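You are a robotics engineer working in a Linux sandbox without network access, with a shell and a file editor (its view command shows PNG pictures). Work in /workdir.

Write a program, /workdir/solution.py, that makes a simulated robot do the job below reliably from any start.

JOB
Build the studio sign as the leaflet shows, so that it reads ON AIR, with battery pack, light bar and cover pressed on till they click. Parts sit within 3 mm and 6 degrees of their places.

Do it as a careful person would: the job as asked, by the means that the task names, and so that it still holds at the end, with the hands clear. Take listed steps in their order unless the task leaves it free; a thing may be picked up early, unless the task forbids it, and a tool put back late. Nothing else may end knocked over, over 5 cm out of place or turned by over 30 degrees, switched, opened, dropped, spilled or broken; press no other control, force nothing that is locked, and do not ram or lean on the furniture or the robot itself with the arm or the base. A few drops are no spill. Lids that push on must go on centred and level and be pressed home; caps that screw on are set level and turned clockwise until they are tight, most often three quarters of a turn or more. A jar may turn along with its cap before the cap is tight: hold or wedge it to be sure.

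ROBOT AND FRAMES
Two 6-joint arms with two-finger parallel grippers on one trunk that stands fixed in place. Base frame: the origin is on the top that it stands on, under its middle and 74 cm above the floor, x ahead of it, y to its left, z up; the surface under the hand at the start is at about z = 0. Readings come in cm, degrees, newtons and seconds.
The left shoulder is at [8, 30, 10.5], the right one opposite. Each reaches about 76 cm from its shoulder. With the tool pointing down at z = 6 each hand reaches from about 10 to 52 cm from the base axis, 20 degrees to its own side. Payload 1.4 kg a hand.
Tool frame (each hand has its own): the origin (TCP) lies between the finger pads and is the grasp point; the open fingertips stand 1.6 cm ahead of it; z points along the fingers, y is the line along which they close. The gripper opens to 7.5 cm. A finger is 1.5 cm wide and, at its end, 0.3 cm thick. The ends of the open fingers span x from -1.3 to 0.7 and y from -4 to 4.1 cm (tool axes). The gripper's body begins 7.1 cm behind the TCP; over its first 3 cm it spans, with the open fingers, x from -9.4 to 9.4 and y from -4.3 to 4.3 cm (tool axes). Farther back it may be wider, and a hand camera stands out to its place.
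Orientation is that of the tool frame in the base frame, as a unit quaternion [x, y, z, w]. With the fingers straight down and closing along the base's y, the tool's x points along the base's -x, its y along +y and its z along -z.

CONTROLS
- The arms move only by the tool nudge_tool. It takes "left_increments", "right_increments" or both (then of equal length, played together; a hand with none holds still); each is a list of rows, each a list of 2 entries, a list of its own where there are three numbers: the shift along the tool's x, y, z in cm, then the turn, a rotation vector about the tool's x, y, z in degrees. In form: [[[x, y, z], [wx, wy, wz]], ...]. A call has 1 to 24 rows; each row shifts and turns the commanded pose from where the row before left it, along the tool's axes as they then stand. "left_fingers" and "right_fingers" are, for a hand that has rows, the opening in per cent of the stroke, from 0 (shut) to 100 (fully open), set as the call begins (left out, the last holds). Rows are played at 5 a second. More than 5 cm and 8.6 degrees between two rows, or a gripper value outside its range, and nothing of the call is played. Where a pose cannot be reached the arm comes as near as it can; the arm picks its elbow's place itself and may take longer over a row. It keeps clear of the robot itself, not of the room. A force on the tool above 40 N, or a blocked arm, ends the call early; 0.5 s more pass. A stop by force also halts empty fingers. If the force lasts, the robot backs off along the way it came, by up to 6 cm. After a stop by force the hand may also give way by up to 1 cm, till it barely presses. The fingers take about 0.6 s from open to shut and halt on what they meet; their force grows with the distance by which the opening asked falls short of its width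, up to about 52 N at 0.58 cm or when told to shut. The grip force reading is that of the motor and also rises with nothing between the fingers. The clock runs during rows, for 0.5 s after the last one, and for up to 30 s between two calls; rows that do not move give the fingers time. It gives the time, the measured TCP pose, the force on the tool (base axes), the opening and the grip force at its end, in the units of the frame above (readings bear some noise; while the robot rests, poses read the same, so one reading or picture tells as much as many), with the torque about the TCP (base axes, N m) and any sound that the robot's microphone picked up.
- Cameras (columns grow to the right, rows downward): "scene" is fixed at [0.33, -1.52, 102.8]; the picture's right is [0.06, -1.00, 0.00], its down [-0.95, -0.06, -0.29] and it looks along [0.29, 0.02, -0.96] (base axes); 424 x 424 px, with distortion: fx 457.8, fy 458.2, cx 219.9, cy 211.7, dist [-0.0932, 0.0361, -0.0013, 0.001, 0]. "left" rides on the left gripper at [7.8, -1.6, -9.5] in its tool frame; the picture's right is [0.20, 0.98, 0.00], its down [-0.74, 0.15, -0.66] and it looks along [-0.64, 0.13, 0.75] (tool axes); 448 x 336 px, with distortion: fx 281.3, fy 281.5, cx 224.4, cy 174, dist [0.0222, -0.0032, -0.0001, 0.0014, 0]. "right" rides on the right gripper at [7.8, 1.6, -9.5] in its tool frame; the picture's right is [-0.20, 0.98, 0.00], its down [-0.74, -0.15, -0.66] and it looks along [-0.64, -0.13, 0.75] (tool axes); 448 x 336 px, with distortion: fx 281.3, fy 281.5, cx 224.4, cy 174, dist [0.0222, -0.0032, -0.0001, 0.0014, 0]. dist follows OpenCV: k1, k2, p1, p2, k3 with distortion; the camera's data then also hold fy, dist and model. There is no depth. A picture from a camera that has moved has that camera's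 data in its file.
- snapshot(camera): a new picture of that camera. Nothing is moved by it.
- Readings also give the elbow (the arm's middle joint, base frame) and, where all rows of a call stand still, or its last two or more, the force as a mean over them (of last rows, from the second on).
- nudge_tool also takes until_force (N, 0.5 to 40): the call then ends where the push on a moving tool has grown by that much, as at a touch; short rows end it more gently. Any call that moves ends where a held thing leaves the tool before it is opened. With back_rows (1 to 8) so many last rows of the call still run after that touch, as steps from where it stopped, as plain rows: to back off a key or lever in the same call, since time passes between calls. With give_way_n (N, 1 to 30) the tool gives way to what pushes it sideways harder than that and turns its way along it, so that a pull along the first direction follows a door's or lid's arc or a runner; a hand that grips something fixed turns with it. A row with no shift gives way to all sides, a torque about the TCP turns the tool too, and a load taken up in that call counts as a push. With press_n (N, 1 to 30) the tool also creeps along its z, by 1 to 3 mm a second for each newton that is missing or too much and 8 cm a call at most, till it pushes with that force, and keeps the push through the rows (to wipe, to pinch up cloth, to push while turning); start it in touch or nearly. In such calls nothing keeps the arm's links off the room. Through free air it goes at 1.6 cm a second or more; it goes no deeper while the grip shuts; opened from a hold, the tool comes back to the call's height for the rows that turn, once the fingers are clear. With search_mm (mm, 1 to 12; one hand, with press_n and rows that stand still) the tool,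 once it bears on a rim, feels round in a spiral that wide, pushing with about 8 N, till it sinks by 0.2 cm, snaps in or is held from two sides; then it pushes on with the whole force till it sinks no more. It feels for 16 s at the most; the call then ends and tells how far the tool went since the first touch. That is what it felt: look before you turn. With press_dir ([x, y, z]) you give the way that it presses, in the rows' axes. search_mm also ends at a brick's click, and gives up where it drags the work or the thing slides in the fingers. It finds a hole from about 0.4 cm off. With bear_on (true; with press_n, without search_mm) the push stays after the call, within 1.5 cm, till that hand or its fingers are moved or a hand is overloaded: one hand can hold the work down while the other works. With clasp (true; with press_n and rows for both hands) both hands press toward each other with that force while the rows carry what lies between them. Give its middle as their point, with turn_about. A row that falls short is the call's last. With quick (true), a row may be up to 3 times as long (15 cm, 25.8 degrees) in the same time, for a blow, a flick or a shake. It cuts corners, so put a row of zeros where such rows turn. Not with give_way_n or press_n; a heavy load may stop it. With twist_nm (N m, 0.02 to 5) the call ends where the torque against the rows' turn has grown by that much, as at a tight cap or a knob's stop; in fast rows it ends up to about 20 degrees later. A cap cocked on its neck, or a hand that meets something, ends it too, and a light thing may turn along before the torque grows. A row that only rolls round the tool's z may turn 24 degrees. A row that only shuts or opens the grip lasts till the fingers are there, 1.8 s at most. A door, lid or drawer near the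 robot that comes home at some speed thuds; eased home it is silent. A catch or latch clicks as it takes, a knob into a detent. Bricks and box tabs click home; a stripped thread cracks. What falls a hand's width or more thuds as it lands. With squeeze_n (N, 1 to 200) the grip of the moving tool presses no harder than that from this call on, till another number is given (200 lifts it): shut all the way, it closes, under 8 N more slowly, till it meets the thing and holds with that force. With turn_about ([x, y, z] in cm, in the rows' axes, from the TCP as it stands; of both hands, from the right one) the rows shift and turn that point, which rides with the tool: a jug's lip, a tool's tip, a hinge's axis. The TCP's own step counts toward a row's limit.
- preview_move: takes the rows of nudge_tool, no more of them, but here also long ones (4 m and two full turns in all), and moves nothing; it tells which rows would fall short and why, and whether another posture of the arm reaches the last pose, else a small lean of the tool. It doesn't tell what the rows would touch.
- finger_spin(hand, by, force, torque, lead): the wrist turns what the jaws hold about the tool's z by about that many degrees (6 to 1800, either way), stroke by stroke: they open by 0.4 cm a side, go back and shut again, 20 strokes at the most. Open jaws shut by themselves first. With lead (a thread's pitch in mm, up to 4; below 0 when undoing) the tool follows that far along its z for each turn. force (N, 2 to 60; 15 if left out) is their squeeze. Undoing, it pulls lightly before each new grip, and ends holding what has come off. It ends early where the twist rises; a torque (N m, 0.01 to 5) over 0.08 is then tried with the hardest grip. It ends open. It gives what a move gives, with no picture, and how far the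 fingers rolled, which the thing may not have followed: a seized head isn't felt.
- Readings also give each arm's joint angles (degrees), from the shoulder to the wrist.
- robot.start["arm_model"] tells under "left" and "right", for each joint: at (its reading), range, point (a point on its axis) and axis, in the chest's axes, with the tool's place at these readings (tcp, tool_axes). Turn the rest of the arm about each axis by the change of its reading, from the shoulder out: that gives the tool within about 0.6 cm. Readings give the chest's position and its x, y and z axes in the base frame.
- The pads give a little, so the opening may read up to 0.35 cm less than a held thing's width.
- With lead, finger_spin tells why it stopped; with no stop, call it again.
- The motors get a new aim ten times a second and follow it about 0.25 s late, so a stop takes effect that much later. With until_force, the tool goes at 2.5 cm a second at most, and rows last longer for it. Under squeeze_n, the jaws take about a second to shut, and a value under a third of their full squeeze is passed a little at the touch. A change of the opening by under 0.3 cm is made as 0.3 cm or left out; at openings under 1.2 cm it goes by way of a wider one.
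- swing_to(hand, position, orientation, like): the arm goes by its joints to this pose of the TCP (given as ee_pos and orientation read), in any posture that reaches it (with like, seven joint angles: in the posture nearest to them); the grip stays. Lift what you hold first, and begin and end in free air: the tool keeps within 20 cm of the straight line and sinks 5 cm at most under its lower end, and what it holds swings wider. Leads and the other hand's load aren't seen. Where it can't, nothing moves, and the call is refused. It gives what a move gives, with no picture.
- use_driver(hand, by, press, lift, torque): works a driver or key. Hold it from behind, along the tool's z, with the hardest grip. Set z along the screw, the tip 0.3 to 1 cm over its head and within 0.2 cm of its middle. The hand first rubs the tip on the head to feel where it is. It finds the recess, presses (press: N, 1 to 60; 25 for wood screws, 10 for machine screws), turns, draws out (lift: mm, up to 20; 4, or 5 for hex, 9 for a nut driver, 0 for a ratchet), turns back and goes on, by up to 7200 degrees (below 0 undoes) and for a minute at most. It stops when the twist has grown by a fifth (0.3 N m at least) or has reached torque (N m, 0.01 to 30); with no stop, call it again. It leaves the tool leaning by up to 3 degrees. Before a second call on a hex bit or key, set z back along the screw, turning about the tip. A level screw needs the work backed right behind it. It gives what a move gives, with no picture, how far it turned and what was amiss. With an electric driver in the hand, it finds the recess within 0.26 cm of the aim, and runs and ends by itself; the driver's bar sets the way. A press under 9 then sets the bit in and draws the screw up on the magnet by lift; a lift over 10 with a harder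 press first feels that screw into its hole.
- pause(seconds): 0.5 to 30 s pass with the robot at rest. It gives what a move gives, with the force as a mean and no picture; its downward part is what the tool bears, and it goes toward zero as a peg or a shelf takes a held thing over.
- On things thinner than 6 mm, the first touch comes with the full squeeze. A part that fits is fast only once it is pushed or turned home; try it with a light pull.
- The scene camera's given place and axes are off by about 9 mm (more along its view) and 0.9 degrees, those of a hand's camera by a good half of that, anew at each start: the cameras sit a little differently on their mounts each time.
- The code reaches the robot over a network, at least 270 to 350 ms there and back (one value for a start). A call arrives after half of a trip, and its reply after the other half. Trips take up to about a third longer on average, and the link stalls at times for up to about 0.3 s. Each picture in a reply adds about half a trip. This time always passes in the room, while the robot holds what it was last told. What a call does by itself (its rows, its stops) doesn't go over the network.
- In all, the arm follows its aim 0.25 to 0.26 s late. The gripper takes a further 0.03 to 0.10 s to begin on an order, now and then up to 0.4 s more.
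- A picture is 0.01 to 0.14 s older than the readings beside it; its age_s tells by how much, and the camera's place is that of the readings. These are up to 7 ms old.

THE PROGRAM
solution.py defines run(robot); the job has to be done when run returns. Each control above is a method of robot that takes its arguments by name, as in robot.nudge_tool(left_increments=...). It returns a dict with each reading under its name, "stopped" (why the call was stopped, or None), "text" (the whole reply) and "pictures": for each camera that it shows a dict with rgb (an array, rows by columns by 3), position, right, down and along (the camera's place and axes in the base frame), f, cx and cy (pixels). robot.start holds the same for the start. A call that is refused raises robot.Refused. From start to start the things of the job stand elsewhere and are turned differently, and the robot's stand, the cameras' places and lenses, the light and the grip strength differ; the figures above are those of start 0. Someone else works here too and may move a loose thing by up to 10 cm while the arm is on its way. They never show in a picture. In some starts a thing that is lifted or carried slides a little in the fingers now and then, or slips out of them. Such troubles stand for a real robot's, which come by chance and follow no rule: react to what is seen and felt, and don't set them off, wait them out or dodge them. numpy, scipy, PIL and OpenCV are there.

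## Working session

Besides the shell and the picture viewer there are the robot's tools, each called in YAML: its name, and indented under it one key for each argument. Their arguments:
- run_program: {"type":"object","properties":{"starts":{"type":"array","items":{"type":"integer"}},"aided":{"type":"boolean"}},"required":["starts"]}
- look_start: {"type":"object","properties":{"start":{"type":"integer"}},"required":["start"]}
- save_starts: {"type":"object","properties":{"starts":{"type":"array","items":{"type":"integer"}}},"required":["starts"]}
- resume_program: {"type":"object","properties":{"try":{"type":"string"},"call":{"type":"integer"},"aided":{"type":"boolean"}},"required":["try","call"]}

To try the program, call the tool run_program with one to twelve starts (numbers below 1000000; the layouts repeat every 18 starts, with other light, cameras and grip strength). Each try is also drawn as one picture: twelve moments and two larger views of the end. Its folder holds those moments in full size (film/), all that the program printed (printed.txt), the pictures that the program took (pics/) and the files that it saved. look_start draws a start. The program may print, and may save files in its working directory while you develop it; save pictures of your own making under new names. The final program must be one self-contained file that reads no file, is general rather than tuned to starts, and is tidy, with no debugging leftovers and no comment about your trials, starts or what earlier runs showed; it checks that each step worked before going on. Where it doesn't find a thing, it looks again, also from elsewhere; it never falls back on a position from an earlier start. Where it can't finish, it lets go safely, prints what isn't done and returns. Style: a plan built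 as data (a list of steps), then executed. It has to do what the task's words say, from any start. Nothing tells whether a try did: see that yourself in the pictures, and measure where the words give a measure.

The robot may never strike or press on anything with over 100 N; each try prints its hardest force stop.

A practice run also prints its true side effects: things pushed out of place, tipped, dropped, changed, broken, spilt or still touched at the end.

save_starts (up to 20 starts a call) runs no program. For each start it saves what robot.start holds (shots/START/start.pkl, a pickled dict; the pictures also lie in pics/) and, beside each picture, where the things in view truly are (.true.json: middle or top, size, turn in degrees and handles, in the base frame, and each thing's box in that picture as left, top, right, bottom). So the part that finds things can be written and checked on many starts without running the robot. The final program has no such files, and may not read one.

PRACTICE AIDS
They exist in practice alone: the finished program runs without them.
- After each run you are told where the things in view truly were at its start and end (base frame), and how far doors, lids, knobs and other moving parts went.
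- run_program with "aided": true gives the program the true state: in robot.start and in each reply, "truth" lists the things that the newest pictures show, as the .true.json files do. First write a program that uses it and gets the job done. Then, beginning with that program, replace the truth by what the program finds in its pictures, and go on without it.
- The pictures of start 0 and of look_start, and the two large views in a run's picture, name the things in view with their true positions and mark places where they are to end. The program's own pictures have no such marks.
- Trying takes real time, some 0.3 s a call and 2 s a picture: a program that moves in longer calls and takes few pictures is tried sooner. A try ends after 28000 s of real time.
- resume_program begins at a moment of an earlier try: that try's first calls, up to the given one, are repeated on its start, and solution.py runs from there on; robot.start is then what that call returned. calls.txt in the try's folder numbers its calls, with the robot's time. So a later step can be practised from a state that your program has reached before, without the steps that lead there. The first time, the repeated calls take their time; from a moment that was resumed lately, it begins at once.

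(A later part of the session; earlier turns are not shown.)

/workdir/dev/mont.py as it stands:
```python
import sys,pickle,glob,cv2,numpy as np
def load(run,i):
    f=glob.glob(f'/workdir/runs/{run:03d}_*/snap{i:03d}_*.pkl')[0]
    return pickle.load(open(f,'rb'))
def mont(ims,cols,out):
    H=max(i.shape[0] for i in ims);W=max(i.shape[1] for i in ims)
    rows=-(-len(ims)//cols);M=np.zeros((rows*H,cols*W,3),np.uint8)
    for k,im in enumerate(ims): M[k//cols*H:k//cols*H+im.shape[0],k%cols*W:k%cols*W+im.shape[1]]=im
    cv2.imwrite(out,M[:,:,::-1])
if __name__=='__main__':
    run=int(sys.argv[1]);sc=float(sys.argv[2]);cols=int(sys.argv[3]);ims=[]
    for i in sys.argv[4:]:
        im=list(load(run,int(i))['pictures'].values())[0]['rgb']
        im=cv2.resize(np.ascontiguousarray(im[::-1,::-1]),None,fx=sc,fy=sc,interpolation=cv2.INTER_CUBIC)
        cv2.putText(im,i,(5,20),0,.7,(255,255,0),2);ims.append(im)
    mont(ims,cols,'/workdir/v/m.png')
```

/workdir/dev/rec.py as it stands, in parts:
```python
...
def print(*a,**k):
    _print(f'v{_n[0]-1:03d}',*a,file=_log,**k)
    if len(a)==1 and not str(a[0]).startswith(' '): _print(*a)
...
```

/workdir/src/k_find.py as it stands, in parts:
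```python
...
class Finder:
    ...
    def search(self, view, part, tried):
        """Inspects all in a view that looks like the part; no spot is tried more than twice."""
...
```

View /workdir/v/m.png

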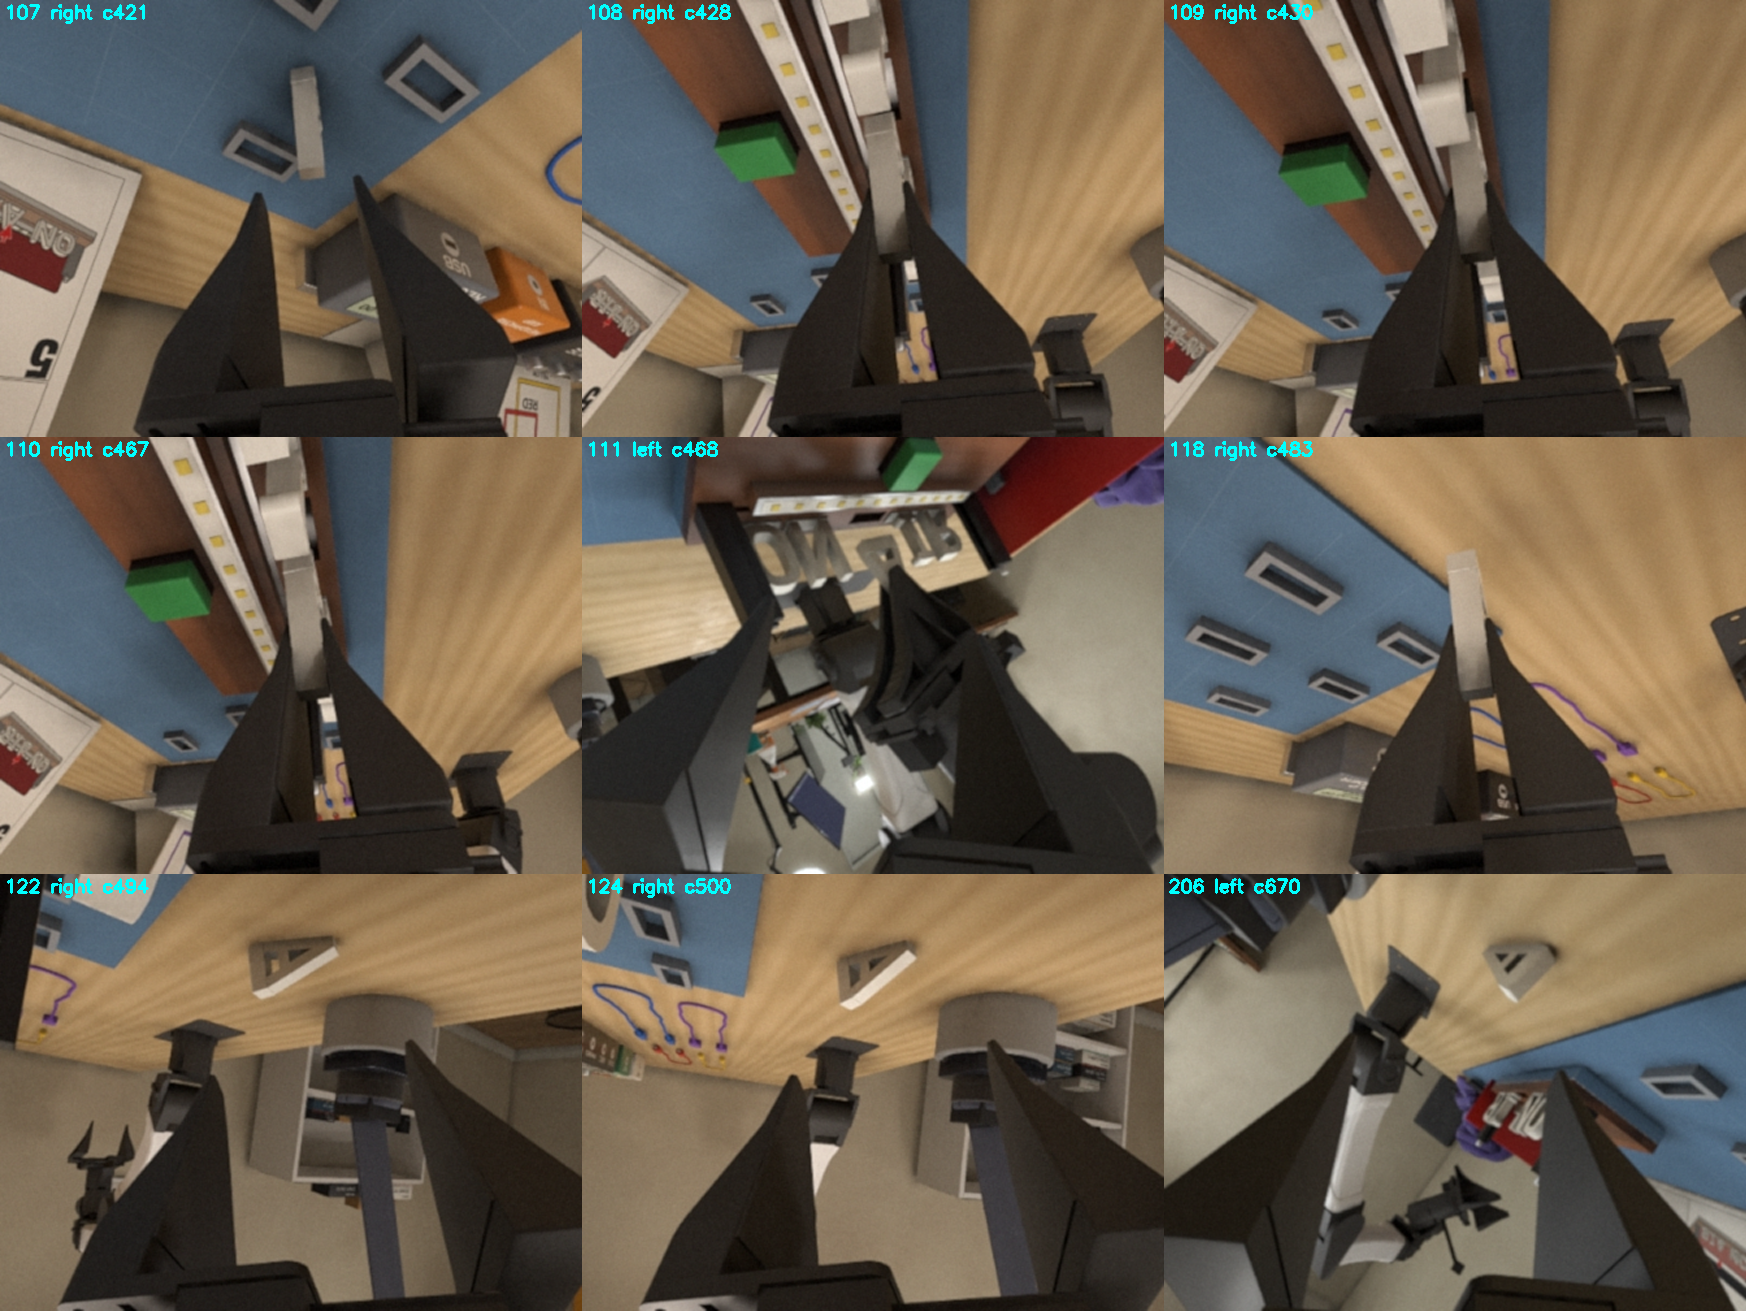

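```bash
cd /workdir && cat dev/rec.py dev/common.py dev/cp.py; ls runs | tr '\n' ' '
```

```text
# ---- development only
import pickle,time,sys,traceback
np.set_printoptions(precision=2,suppress=True,linewidth=200)
_n=[0];TRUTH={};ROBOT=[None]
NAMES={'battery pack':'battery pack','light bar':'light bar',**{'letter '+c:c.lower()+'-shaped letter' for c in 'ONRIA'},'red panel':'red panel','cover':'sign cover'}
_View_init=View.__init__
def _init(self,picture,camera):
    _View_init(self,picture,camera);self.picture=picture
View.__init__=_init
def keep(view,tag,**more):
    p=dict(view.picture);d=dict(picture=p,T=view.T,free=np.packbits(view.free),tag=tag,fit=getattr(view,'fit',0),**more)
    pickle.dump(d,open(f'v{_n[0]:03d}.pkl','wb'));_n[0]+=1
_log=open('log.txt','w',buffering=1);_print=print
def print(*a,**k):
    _print(f'v{_n[0]-1:03d}',*a,file=_log,**k)
    if len(a)==1 and not str(a[0]).startswith(' '): _print(*a)
class Counted:
    def __init__(s,robot,n=0):
        s.robot=robot;s.n=n;s.start=robot.start;s.Refused=robot.Refused;s.last=robot.start;s.note(robot.start)
    def note(s,r):
        for t in r.get('truth',[]): TRUTH[t['name']]=dict(t,n=s.n)
    def __getattr__(s,k):
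        f=getattr(s.robot,k)
        def g(**a):
            r=f(**a);s.n+=1;s.last=r;s.note(r)
            odd=[l for l in r.get('text','').split('\n') if l.strip() and not l.startswith(('t:','left_','right_','chest ','left joints allow','right joints allow','truth','stops so far','stopped in'))]
            if (odd or r.get('stopped')) and k!='snapshot': print('    !',s.n,(r.get('stopped') or '')[:110],[o[:150] for o in odd])
            return r
        return g
def off_truth(part,T):
    t=TRUTH.get(NAMES[part.name])
    if not t or 'blue work board' not in TRUTH: return ''
    b=np.array(TRUTH['blue work board']['centre'])*(1,1,0)
    return 'truth'+'?'*(t['n']<ROBOT[0].n)+str(np.array(t['centre'])-b-apply(T,part.middle))+f" y{t['yaw']:.0f} t{t['tilt']}"
def clock(job): return f"call {ROBOT[0].n} t {ROBOT[0].last.get('t')} cpu {time.process_time():.0f}"
def _state(w): return dict(call=ROBOT[0].n,parts={p.name:p.pose for p in w.standing()},held={a.part.name:a.pose()@a.hold for a in w.arms.values() if a.part},base=w.calibration.base(),truth=dict(TRUTH),sur=w.surroundings)
_look=Eyes.look;_scene=Eyes.scene
def _rec_look(self,arm):
    v=_look(self,arm);keep(v,'look',side=arm.side,**_state(self.world));return v
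def _rec_scene(self):
    v=_scene(self);keep(v,'scene',**_state(self.world));return v
Eyes.look=_rec_look;Eyes.scene=_rec_scene
def checkpoint(job,tag):
    w=job.world
    d=dict(n=ROBOT[0].n,tag=tag,cal=w.calibration.__dict__,scene=job.eyes.scene_pose,sur=w.surroundings,blues=job.finder.blues,truth=TRUTH,parts={p.name:(p.pose,p.last_pose,p.doubt,p.seated,p.credit) for p in w.parts.values()},
      arms={s:dict(mount=a.mount,rest=a.rest,q=a.q,lead=a.lead,heading=a.heading,hold=a.hold,opening=a.opening,part=a.part and a.part.name,grasp=a.grasp and a.grasp.__dict__) for s,a in w.arms.items()})
    pickle.dump(d,open(f'cp_{ROBOT[0].n:04d}.pkl','wb'))
def restore(job,d):
    w=job.world;w.calibration.__dict__.update(d['cal']);job.eyes.scene_pose=d['scene'];w.surroundings=d['sur'];job.finder.blues=d['blues'];TRUTH.update(d['truth'])
    for n,x in d['parts'].items(): p=w.parts[n];p.pose,p.last_pose,p.doubt,p.seated,p.credit=(*x,1)[:5]
    for s,x in d['arms'].items():
        a=w.arms[s];a.__dict__.update(x);a.part=w.parts.get(x['part'])
        if x['grasp']: a.grasp=Grasp.__new__(Grasp);a.grasp.__dict__.update(x['grasp'])
_fit=Job.fit;_job_init=Job.__init__;_run=run;_seat=Fitter.seat;JOB=[None];RESUME=[None]
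def _rec_fit(self,part): checkpoint(self,part.name);return _fit(self,part)
def _rec_seat(self,arm,seat): print('  seat at call',ROBOT[0].n);checkpoint(JOB[0],arm.part.name);return _seat(self,arm,seat)
def _rec_init(self,robot):
    _job_init(self,robot);JOB[0]=self
    if RESUME[0]: restore(self,RESUME[0])
Job.fit=_rec_fit;Job.__init__=_rec_init;Fitter.seat=_rec_seat
def run(robot):
    ROBOT[0]=robot=Counted(robot)
    if CPS and robot.start.get('t',0)>5:
        d=RESUME[0]=min(CPS,key=lambda d:sum(np.abs(np.delete(robot.start[s+'_joint angles'],2)-d['arms'][s]['q']).sum() for s in SIDE));robot.n=d['n']
        del PLAN[:PLAN.index(('fit',d['tag']))]
    try: _run(robot)
    except Exception: print(traceback.format_exc())
    print('end',clock(None))
_follow=Arm.follow;_moves=open('moves.txt','w',buffering=1)
def _rec_follow(self,postures,*a,**k):
    q0,h0,l0=self.q,self.heading,self.lead;r=_follow(self,postures,*a,**k);R=self.reply;s=self.side
    _moves.write(repr([self.robot.n if hasattr(self.robot,'n') else 0,s,len(postures),int(k.get('touching',0))]+[np.round(x,3).tolist() for x in (q0,postures[-1],self.q,h0,self.heading,l0,self.lead,R[s+'_force'],R[s+'_wrist_torque'])])+'\n');return r
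Arm.follow=_rec_follow
def describe(g): return f"| {g.part.name.split()[-1]} up{g.T[2,:3].round(2)} m{g.merit:.1f} e{g.edges:.2f} c{g.colour:.2f} s{g.shown:.2f}"
import sys,time;sys.path.insert(0,'/workdir/dev')
from mont import *
import os
for f in sorted(os.listdir('/workdir/src')):
    if f[0] in os.environ.get('MODS','abcdefghijklmnopqrstuvwxyz'): exec(open(f'/workdir/src/{f}').read())
from scipy.optimize import least_squares
np.set_printoptions(precision=2,suppress=True,linewidth=200)
def overlay(v,items,s=2,box=None,col=(255,255,0),g=1.3):
    im=(255*np.clip(v.rgb/255,0,1)**(1/g)).astype(np.uint8);im[~v.free]//=2
    x0,y0,x1,y1=box or (0,0,*v.size)
    im=cv2.warpAffine(im,np.array([[s,0,-s*x0],[0,s,-s*y0]],float),(int((x1-x0)*s),int((y1-y0)*s)),flags=cv2.INTER_CUBIC)
    for k,(sh,T) in enumerate(items):
        i=visible_edges(v,sh,T,[o for j,o in enumerate(items) if j!=k])
        for p in v.project(apply(T,sh.points[i])): cv2.circle(im,tuple(np.rint((p-(x0,y0))*s*4).astype(int)),3 if s<3 else 5,col,-1,cv2.LINE_AA,2)
    return im
def views(run):
    out=[]
    for f in sorted(glob.glob(f'/workdir/runs/{run}/v*.pkl')):
        d=pickle.load(open(f,'rb'));v=View(d['picture'],d.get('side','scene'));v.__dict__.update({k:x for k,x in d.items() if k!='free'})
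        v.free=np.unpackbits(d['free'])[:v.size[0]*v.size[1]].reshape(v.size[::-1])>0;out.append(v)
    return out
RUNS=sorted(os.path.basename(d) for d in glob.glob('/workdir/runs/010*'))
"""load a checkpoint: job=load_cp(path)"""
exec(open('/workdir/dev/common.py').read())
class R0:
    start=pickle.load(open('/workdir/shots/0/start.pkl','rb'))
def load_cp(path):
    d=pickle.load(open(path,'rb'));job=Job(R0());w=job.world
    w.calibration.__dict__.update(d['cal']);job.eyes.scene_pose=d['scene'];w.surroundings=list(NEIGHBOURS)+d['sur'][-1:];job.finder.blues=d['blues']
    for n,x in d['parts'].items(): p=w.parts[n];p.pose,p.last_pose,p.doubt,p.seated=x[:4]
    for s,x in d['arms'].items():
        a=w.arms[s];a.__dict__.update(x);a.part=w.parts.get(x['part'])
        if x['grasp']: a.grasp=Grasp.__new__(Grasp);a.grasp.__dict__.update(x['grasp'])
    return job,d
002_start1 003_start0 004_start0 005_start0 006_start0 007_start0 007_start1 008_start0 008_start1 009_start4 010_start1 010_start12 010_start14 010_start15 010_start2 010_start3 010_start8 010_start9 011_start3 011_start4 012_start3 012_start4 013_start1 013_start14 013_start3 013_start6 014_start1 014_start14 014_start3 014_start6 015_start3 016_start1 016_start6 017_start1 017_start12 017_start3 017_start6 018_start1 018_start12 018_start3 018_start6 019_start1 019_start12 019_start3 019_start6 020_start12 020_start14 020_start4 020_start6 021_start6 022_start6 023_start6 024_start6 025_start6 026_start1 027_start3 028_start11 028_start15 028_start2 028_start7 029_start13 029_start16 029_start17 029_start3 029_start4 029_start5 030_start16 031_start108 031_start109 031_start110 031_start114 031_start115 031_start116 031_start117 031_start118 031_start119 031_start120 031_start122 031_start123 035_start119 036_start119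 037_start119 038_start115 039_start116 040_start109 040_start110 040_start111 040_start112 040_start117 040_start120 040_start121 040_start213 040_start219 040_start229 040_start230 040_start243 041_start213 041_start243 041_start300 041_start301 041_start302 041_start303 041_start304 041_start305 041_start306 041_start307 041_start308 041_start309 042_start300 042_start302 042_start310 042_start311 042_start312 042_start313 042_start314 042_start315 042_start316 042_start317 042_start318 042_start319 048_start312 048_start314 048_start316 048_start317 048_start551 048_start562 048_start583 048_start595 
```

```bash
cd /workdir && python3 - <<'E'
import re,glob,collections,numpy as np
bad=[];allr=collections.defaultdict(list)
for f in sorted(glob.glob('runs/0[34]*_start*/log.txt')):
    part=None;prev=''
    for l in open(f):
        m=re.search(r'== (fit|check) (.*?) call',l)
        if m: part=m.group(2)
        if 'seat at call' in l: prev='first'
        m=re.search(r'^(v\d+)\s+hold ([\d. ]+) fit ([\d.]+) \[(.*?)\] truth\[(.*?)\]',l)
        if m and part.startswith('letter'):
            d=np.array(m.group(4).split(),float);t=np.array(m.group(5).split(),float)
            if prev=='first':
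                allr[part].append((float(m.group(3)),*d[:3],*t))
                if abs(t[1])>0.28 or abs(d[0])>0.35: bad.append((f[5:17],m.group(1),part,m.group(3),d,t))
            prev=''
for p,r in allr.items():
    r=np.array(r);print(p,len(r),'fit',np.percentile(r[:,0],[5,50]),'slide rms',r[:,1:4].std(0).round(2),'truth mean',r[:,4:].mean(0).round(2),'sd',r[:,4:].std(0).round(2))
for b in bad: print(*b)
E
echo; grep -h "inspect" runs/0[34]*_start*/log.txt | wc -l; grep "inspect" runs/0[34]*_start*/log.txt | awk -F'|' '{print $1 "|" $2}' | python3 -c "
import sys,re
for l in sys.stdin:
    m=re.search(r'e([\d.]+) c([-\d.]+) s([\d.]+)',l)
    if m and float(m.group(1))>0.55 and float(m.group(2))<=0.25: print(l.strip()[5:170])
" | head -60
```

```text
letter O 67 fit [0.61 0.73] slide rms [0.12 0.03 0.14] truth mean [ 0.04 -0.03 -0.09] sd [0.04 0.11 0.1 ]
letter N 50 fit [0.6145 0.735 ] slide rms [0.17 0.02 0.21] truth mean [ 0.03 -0.03 -0.06] sd [0.04 0.07 0.06]
letter R 49 fit [0.604 0.68 ] slide rms [0.16 0.02 0.2 ] truth mean [ 0.02  0.1  -0.09] sd [0.03 0.08 0.12]
letter I 51 fit [0.525 0.6  ] slide rms [0.17 0.02 0.22] truth mean [ 0.03 -0.05 -0.11] sd [0.03 0.13 0.2 ]
letter A 48 fit [0.5435 0.75  ] slide rms [0.25 0.02 0.2 ] truth mean [ 0.04  0.01 -0.08] sd [0.04 0.18 0.13]
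031_start116 v083 letter A 0.67 [-0.43 -0.01  0.02 -0.01 -4.67 -0.02] [ 0.07  0.16 -0.13]
031_start119 v044 letter O 0.61 [-0.07 -0.01  0.15 -0.15 -2.54 -0.33] [ 0.   -0.37 -0.41]
040_start109 v076 letter A 0.71 [ 0.6  -0.02  0.1   0.42  2.76  0.21] [-0.03 -0.04 -0.05]
040_start111 v047 letter R 0.68 [-0.24 -0.    0.25  0.04 -1.23 -0.03] [ 0.03  0.29 -0.34]
040_start121 v047 letter N 0.77 [-0.47 -0.03  0.11  0.09 -0.79 -0.03] [-0.   -0.09 -0.01]
041_start302 v258 letter I 0.25 [-0.  0. -0.  0.  0.  0.] [ 0.03 -0.44 -1.37]
041_start302 v285 letter A 0.78 [ 0.4  -0.02  0.28  0.44 -0.21  0.23] [ 0.1  -0.04 -0.04]
041_start303 v044 letter N 0.68 [-0.62 -0.01 -0.09  0.13  1.18  0.16] [ 0.07  0.15 -0.08]
041_start305 v072 letter I 0.55 [-0.65 -0.02  0.5   0.23 -6.27  0.12] [ 0.11 -0.56 -0.42]
041_start306 v078 letter A 0.82 [ 0.49  0.05 -0.   -0.57  3.92  0.11] [ 0.03 -0.1   0.05]
042_start302 v081 letter A 0.78 [ 0.67 -0.02  0.26  0.35  4.4   0.16] [-0.01 -0.15 -0.14]
042_start311 v053 letter R 0.62 [-0.44 -0.02 -0.09  0.05 -5.33 -0.07] [ 0.04  0.11 -0.  ]
042_start313 v049 letter R 0.68 [-0.37  0.03 -0.18 -0.25 -5.54 -0.05] [ 0.06  0.36 -0.35]
042_start315 v082 letter A 0.88 [ 0.5   0.02  0.15 -0.3   1.01 -0.15] [-0.02  0.   -0.08]
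042_start317 v038 letter O 0.70 [ 0.03 -0.01  0.12  0.    0.23 -0.04] [ 0.05 -0.42 -0.3 ]
048_start312 v053 letter R 0.62 [ 0.37  0.01  0.35 -0.13  1.2  -0.06] [ 0.    0.08 -0.14]
048_start317 v032 letter O 0.69 [-0.12  0.04  0.19 -0.3  -1.91 -0.02] [ 0.15 -0.41 -0.22]
048_start317 v056 letter I 0.65 [-0.43 -0.    1.03 -0.17  0.29 -0.1 ] [-0.01 -0.01 -0.09]
048_start551 v100 letter I 0.55 [-0.4  -0.    0.2  -0.12 -0.05  0.  ] [ 0.01 -0.09 -0.01]
048_start551 v108 letter A 0.53 [ 0.49  0.05  0.17 -0.16  1.57  0.22] [0.04 0.65 0.31]
048_start551 v212 letter A 0.51 [ 0.4   0.04 -0.18 -0.32  2.46 -0.13] [0.06 0.23 0.01]

867
030_start16/log.txt:v004    inspect right 0.79 [-6.71  0.    3.3 ] | bar up[-0. -0.  1.] m17.6 e0.93 c-0.34 s1.00
030_start16/log.txt:v007    inspect right 0.74 [-6.71  0.    3.3 ] | bar up[-0.  0.  1.] m18.0 e0.93 c-0.24 s1.00
030_start16/log.txt:v037    inspect right 0.77 [-6.71  0.    3.3 ] | bar up[-0. -0.  1.] m18.3 e0.94 c-0.09 s1.00
030_start16/log.txt:v067    inspect right 0.77 [-6.71  0.    3.3 ] | bar up[0. 0. 1.] m18.1 e0.93 c-0.14 s1.00
030_start16/log.txt:v097    inspect right 0.77 [-6.71  0.    3.3 ] | bar up[-0. -0.  1.] m18.3 e0.94 c-0.09 s1.00
030_start16/log.txt:v127    inspect right 0.76 [-6.71  0.    3.3 ] | bar up[0. 0. 1.] m18.3 e0.94 c-0.16 s1.00
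030_start16/log.txt:v157    inspect right 0.78 [-6.71  0.    3.3 ] | bar up[-0. -0.  1.] m18.0 e0.94 c-0.27 s1.00
030_start16/log.txt:v187    inspect right 0.76 [-6.71  0.    3.3 ] | bar up[0. 0. 1.] m18.2 e0.93 c-0.09 s1.00
030_start16/log.txt:v217    inspect right 0.77 [-6.71  0.    3.3 ] | bar up[-0. -0.  1.] m18.4 e0.93 c0.00 s1.00
030_start16/log.txt:v219    inspect right 0.64 [-6.74  0.02  3.37] | bar up[-0.   -0.05  1.  ] m17.4 e0.89 c-0.12 s1.00
031_start114/log.txt:v009    inspect right 0.00 [-23.12  29.68   2.88] | R up[-0.01  0.02  1.  ] m4.5 e0.71 c-0.12 s1.00
031_start114/log.txt:v016    inspect right 0.00 [-23.13  29.62   2.88] | R up[-0.    0.02  1.  ] m4.2 e0.73 c-0.10 s1.00
040_start229/log.txt:v029    inspect left 0.73 [16.4  31.19  1.14] | R up[ 1.    0.   -0.01] m1.9 e0.98 c0.00 s0.00
040_start229/log.txt:v030    inspect right 0.72 [16.4  31.19  1.14] | N up[0. 0. 1.] m1.4 e0.64 c-0.52 s0.80
040_start230/log.txt:v007    inspect left 0.86 [13.44 23.45  1.3 ] | bar up[-0.05  1.    0.08] m6.2 e0.63 c0.24 s1.00
040_start230/log.txt:v012    inspect left 0.82 [ 2.12 34.    1.7 ] | bar up[-0.05 -0.13 -0.99] m-3.5 e0.69 c-1.00 s1.00
041_start300/log.txt:v052    inspect left 0.84 [ 9.41 -5.08  1.07] | bar up[ 0.08 -0.06 -0.99] m5.1 e0.65 c-0.04 s0.79
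041_start302/log.txt:v082    inspect left 0.76 [-8.28 -5.07  3.38] | A up[0.01 0.01 1.  ] m2.7 e0.83 c-0.01 s1.00
041_start302/log.txt:v128    inspect left 0.77 [-11.69  -4.99   3.87] | A up[0. 0. 1.] m2.3 e0.65 c0.15 s1.00
041_start302/log.txt:v166    inspect left 0.00 [20.69 37.63  1.41] | I up[-0.  0. -1.] m1.3 e0.56 c-0.19 s1.00
041_start302/log.txt:v194    inspect left 0.71 [-9.08 -5.62  4.33] | A up[ 0.96 -0.03 -0.29] m1.6 e0.90 c0.00 s0.79
041_start305/log.txt:v010    inspect left 0.70 [-23.95  23.28   2.88] | R up[0.   0.01 1.  ] m0.5 e0.66 c-0.22 s1.00
041_start305/log.txt:v016    inspect left 0.69 [-23.89  22.99   2.88] | R up[0.   0.01 1.  ] m2.3 e0.67 c-0.18 s1.00
042_start312/log.txt:v009    inspect right 0.00 [-22.93  29.78   2.88] | R up[-0.    0.02  1.  ] m5.0 e0.75 c-0.12 s1.00
042_start315/log.txt:v009    inspect right 0.66 [ 6.04 31.45  1.3 ] | bar up[ 0.01 -0.99 -0.13] m0.8 e0.62 c-0.24 s0.59
042_start315/log.txt:v011    inspect right 0.79 [-15.92  16.01   0.7 ] | bar up[-0.03  1.    0.04] m-2.6 e0.57 c-0.49 s0.71
042_start317/log.txt:v014    inspect right 0.77 [14.89 34.1   2.88] | N up[0.01 0.01 1.  ] m5.3 e0.72 c0.13 s0.76
042_start317/log.txt:v159    inspect left 0.94 [18.04 26.66 21.83] | A up[ 0.96 -0.04 -0.28] m-1.2 e0.59 c-0.20 s0.49
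042_start317/log.txt:v230    inspect left 0.00 [18.04 26.66 21.83] | N up[-0. -0. -1.] m0.6 e0.63 c0.07 s0.05
042_start317/log.txt:v305    inspect left 0.78 [17.16 29.12  1.68] | I up[-0.01 -0.    1.  ] m4.2 e0.74 c0.07 s0.88
042_start317/log.txt:v349    inspect left 0.71 [14.14 28.25  3.48] | I up[0. 0. 1.] m3.3 e0.72 c-0.30 s0.86
048_start312/log.txt:v009    inspect right 0.00 [-22.93  29.78   2.88] | R up[-0.    0.02  1.  ] m5.5 e0.75 c-0.08 s1.00
048_start317/log.txt:v014    inspect right 0.74 [14.89 34.09  2.88] | N up[0.01 0.   1.  ] m5.3 e0.72 c0.18 s0.77
048_start551/log.txt:v035    inspect left 0.78 [-22.48  29.37   2.88] | R up[ 0. -0.  1.] m2.9 e0.70 c-0.12 s1.00
048_start551/log.txt:v038    inspect right 0.74 [14.78 33.8   2.88] | R up[-1.   -0.01 -0.04] m1.8 e0.61 c-0.13 s0.40
048_start551/log.txt:v122    inspect right 0.81 [-22.5   20.01   1.14] | A up[ 0.97  0.   -0.26] m1.9 e0.73 c-0.21 s1.00
048_start551/log.txt:v124    inspect right 0.63 [-22.22  19.84   1.14] | A up[ 0.97  0.02 -0.26] m6.7 e0.76 c0.10 s1.00
048_start551/log.txt:v125    inspect right 0.64 [-22.22  19.84   1.14] | A up[ 0.97  0.   -0.26] m1.7 e0.69 c-0.21 s1.00
048_start551/log.txt:v128    inspect right 0.71 [-21.72  19.89   1.14] | A up[ 0.96  0.04 -0.28] m1.0 e0.75 c-0.22 s1.00
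048_start551/log.txt:v129    inspect right 0.66 [-21.61  20.14   1.14] | A up[ 0.97  0.02 -0.24] m6.6 e0.80 c0.06 s1.00
048_start551/log.txt:v135    inspect right 0.65 [-22.1   20.07   1.14] | A up[ 0.97  0.01 -0.23] m5.1 e0.76 c0.05 s1.00
048_start551/log.txt:v136    inspect right 0.88 [-22.1   20.07   1.14] | A up[ 0.96  0.02 -0.27] m0.5 e0.70 c-0.24 s1.00
048_start551/log.txt:v164    inspect left 0.64 [-22.25  20.11   1.14] | A up[ 0.97  0.   -0.26] m7.8 e0.69 c0.24 s1.00
048_start551/log.txt:v165    inspect right 0.59 [-22.25  20.11   1.14] | A up[ 0.97  0.   -0.26] m2.3 e0.75 c-0.21 s1.00
048_start551/log.txt:v167    inspect left 0.68 [-22.24  19.85   1.14] | A up[ 0.96  0.   -0.26] m7.7 e0.72 c0.22 s1.00
048_start551/log.txt:v168    inspect right 0.77 [-22.24  19.85   1.14] | A up[ 0.97  0.   -0.26] m1.0 e0.73 c-0.26 s1.00
048_start551/log.txt:v171    inspect right 0.78 [-22.32  19.88   1.14] | A up[ 0.97  0.   -0.26] m1.7 e0.75 c-0.24 s1.00
048_start551/log.txt:v177    inspect right 0.65 [-22.1   20.03   1.14] | A up[ 0.97  0.02 -0.25] m6.4 e0.78 c0.07 s1.00
048_start551/log.txt:v178    inspect right 0.88 [-22.1   20.03   1.14] | A up[ 0.98 -0.02 -0.21] m0.5 e0.69 c-0.23 s1.00
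```

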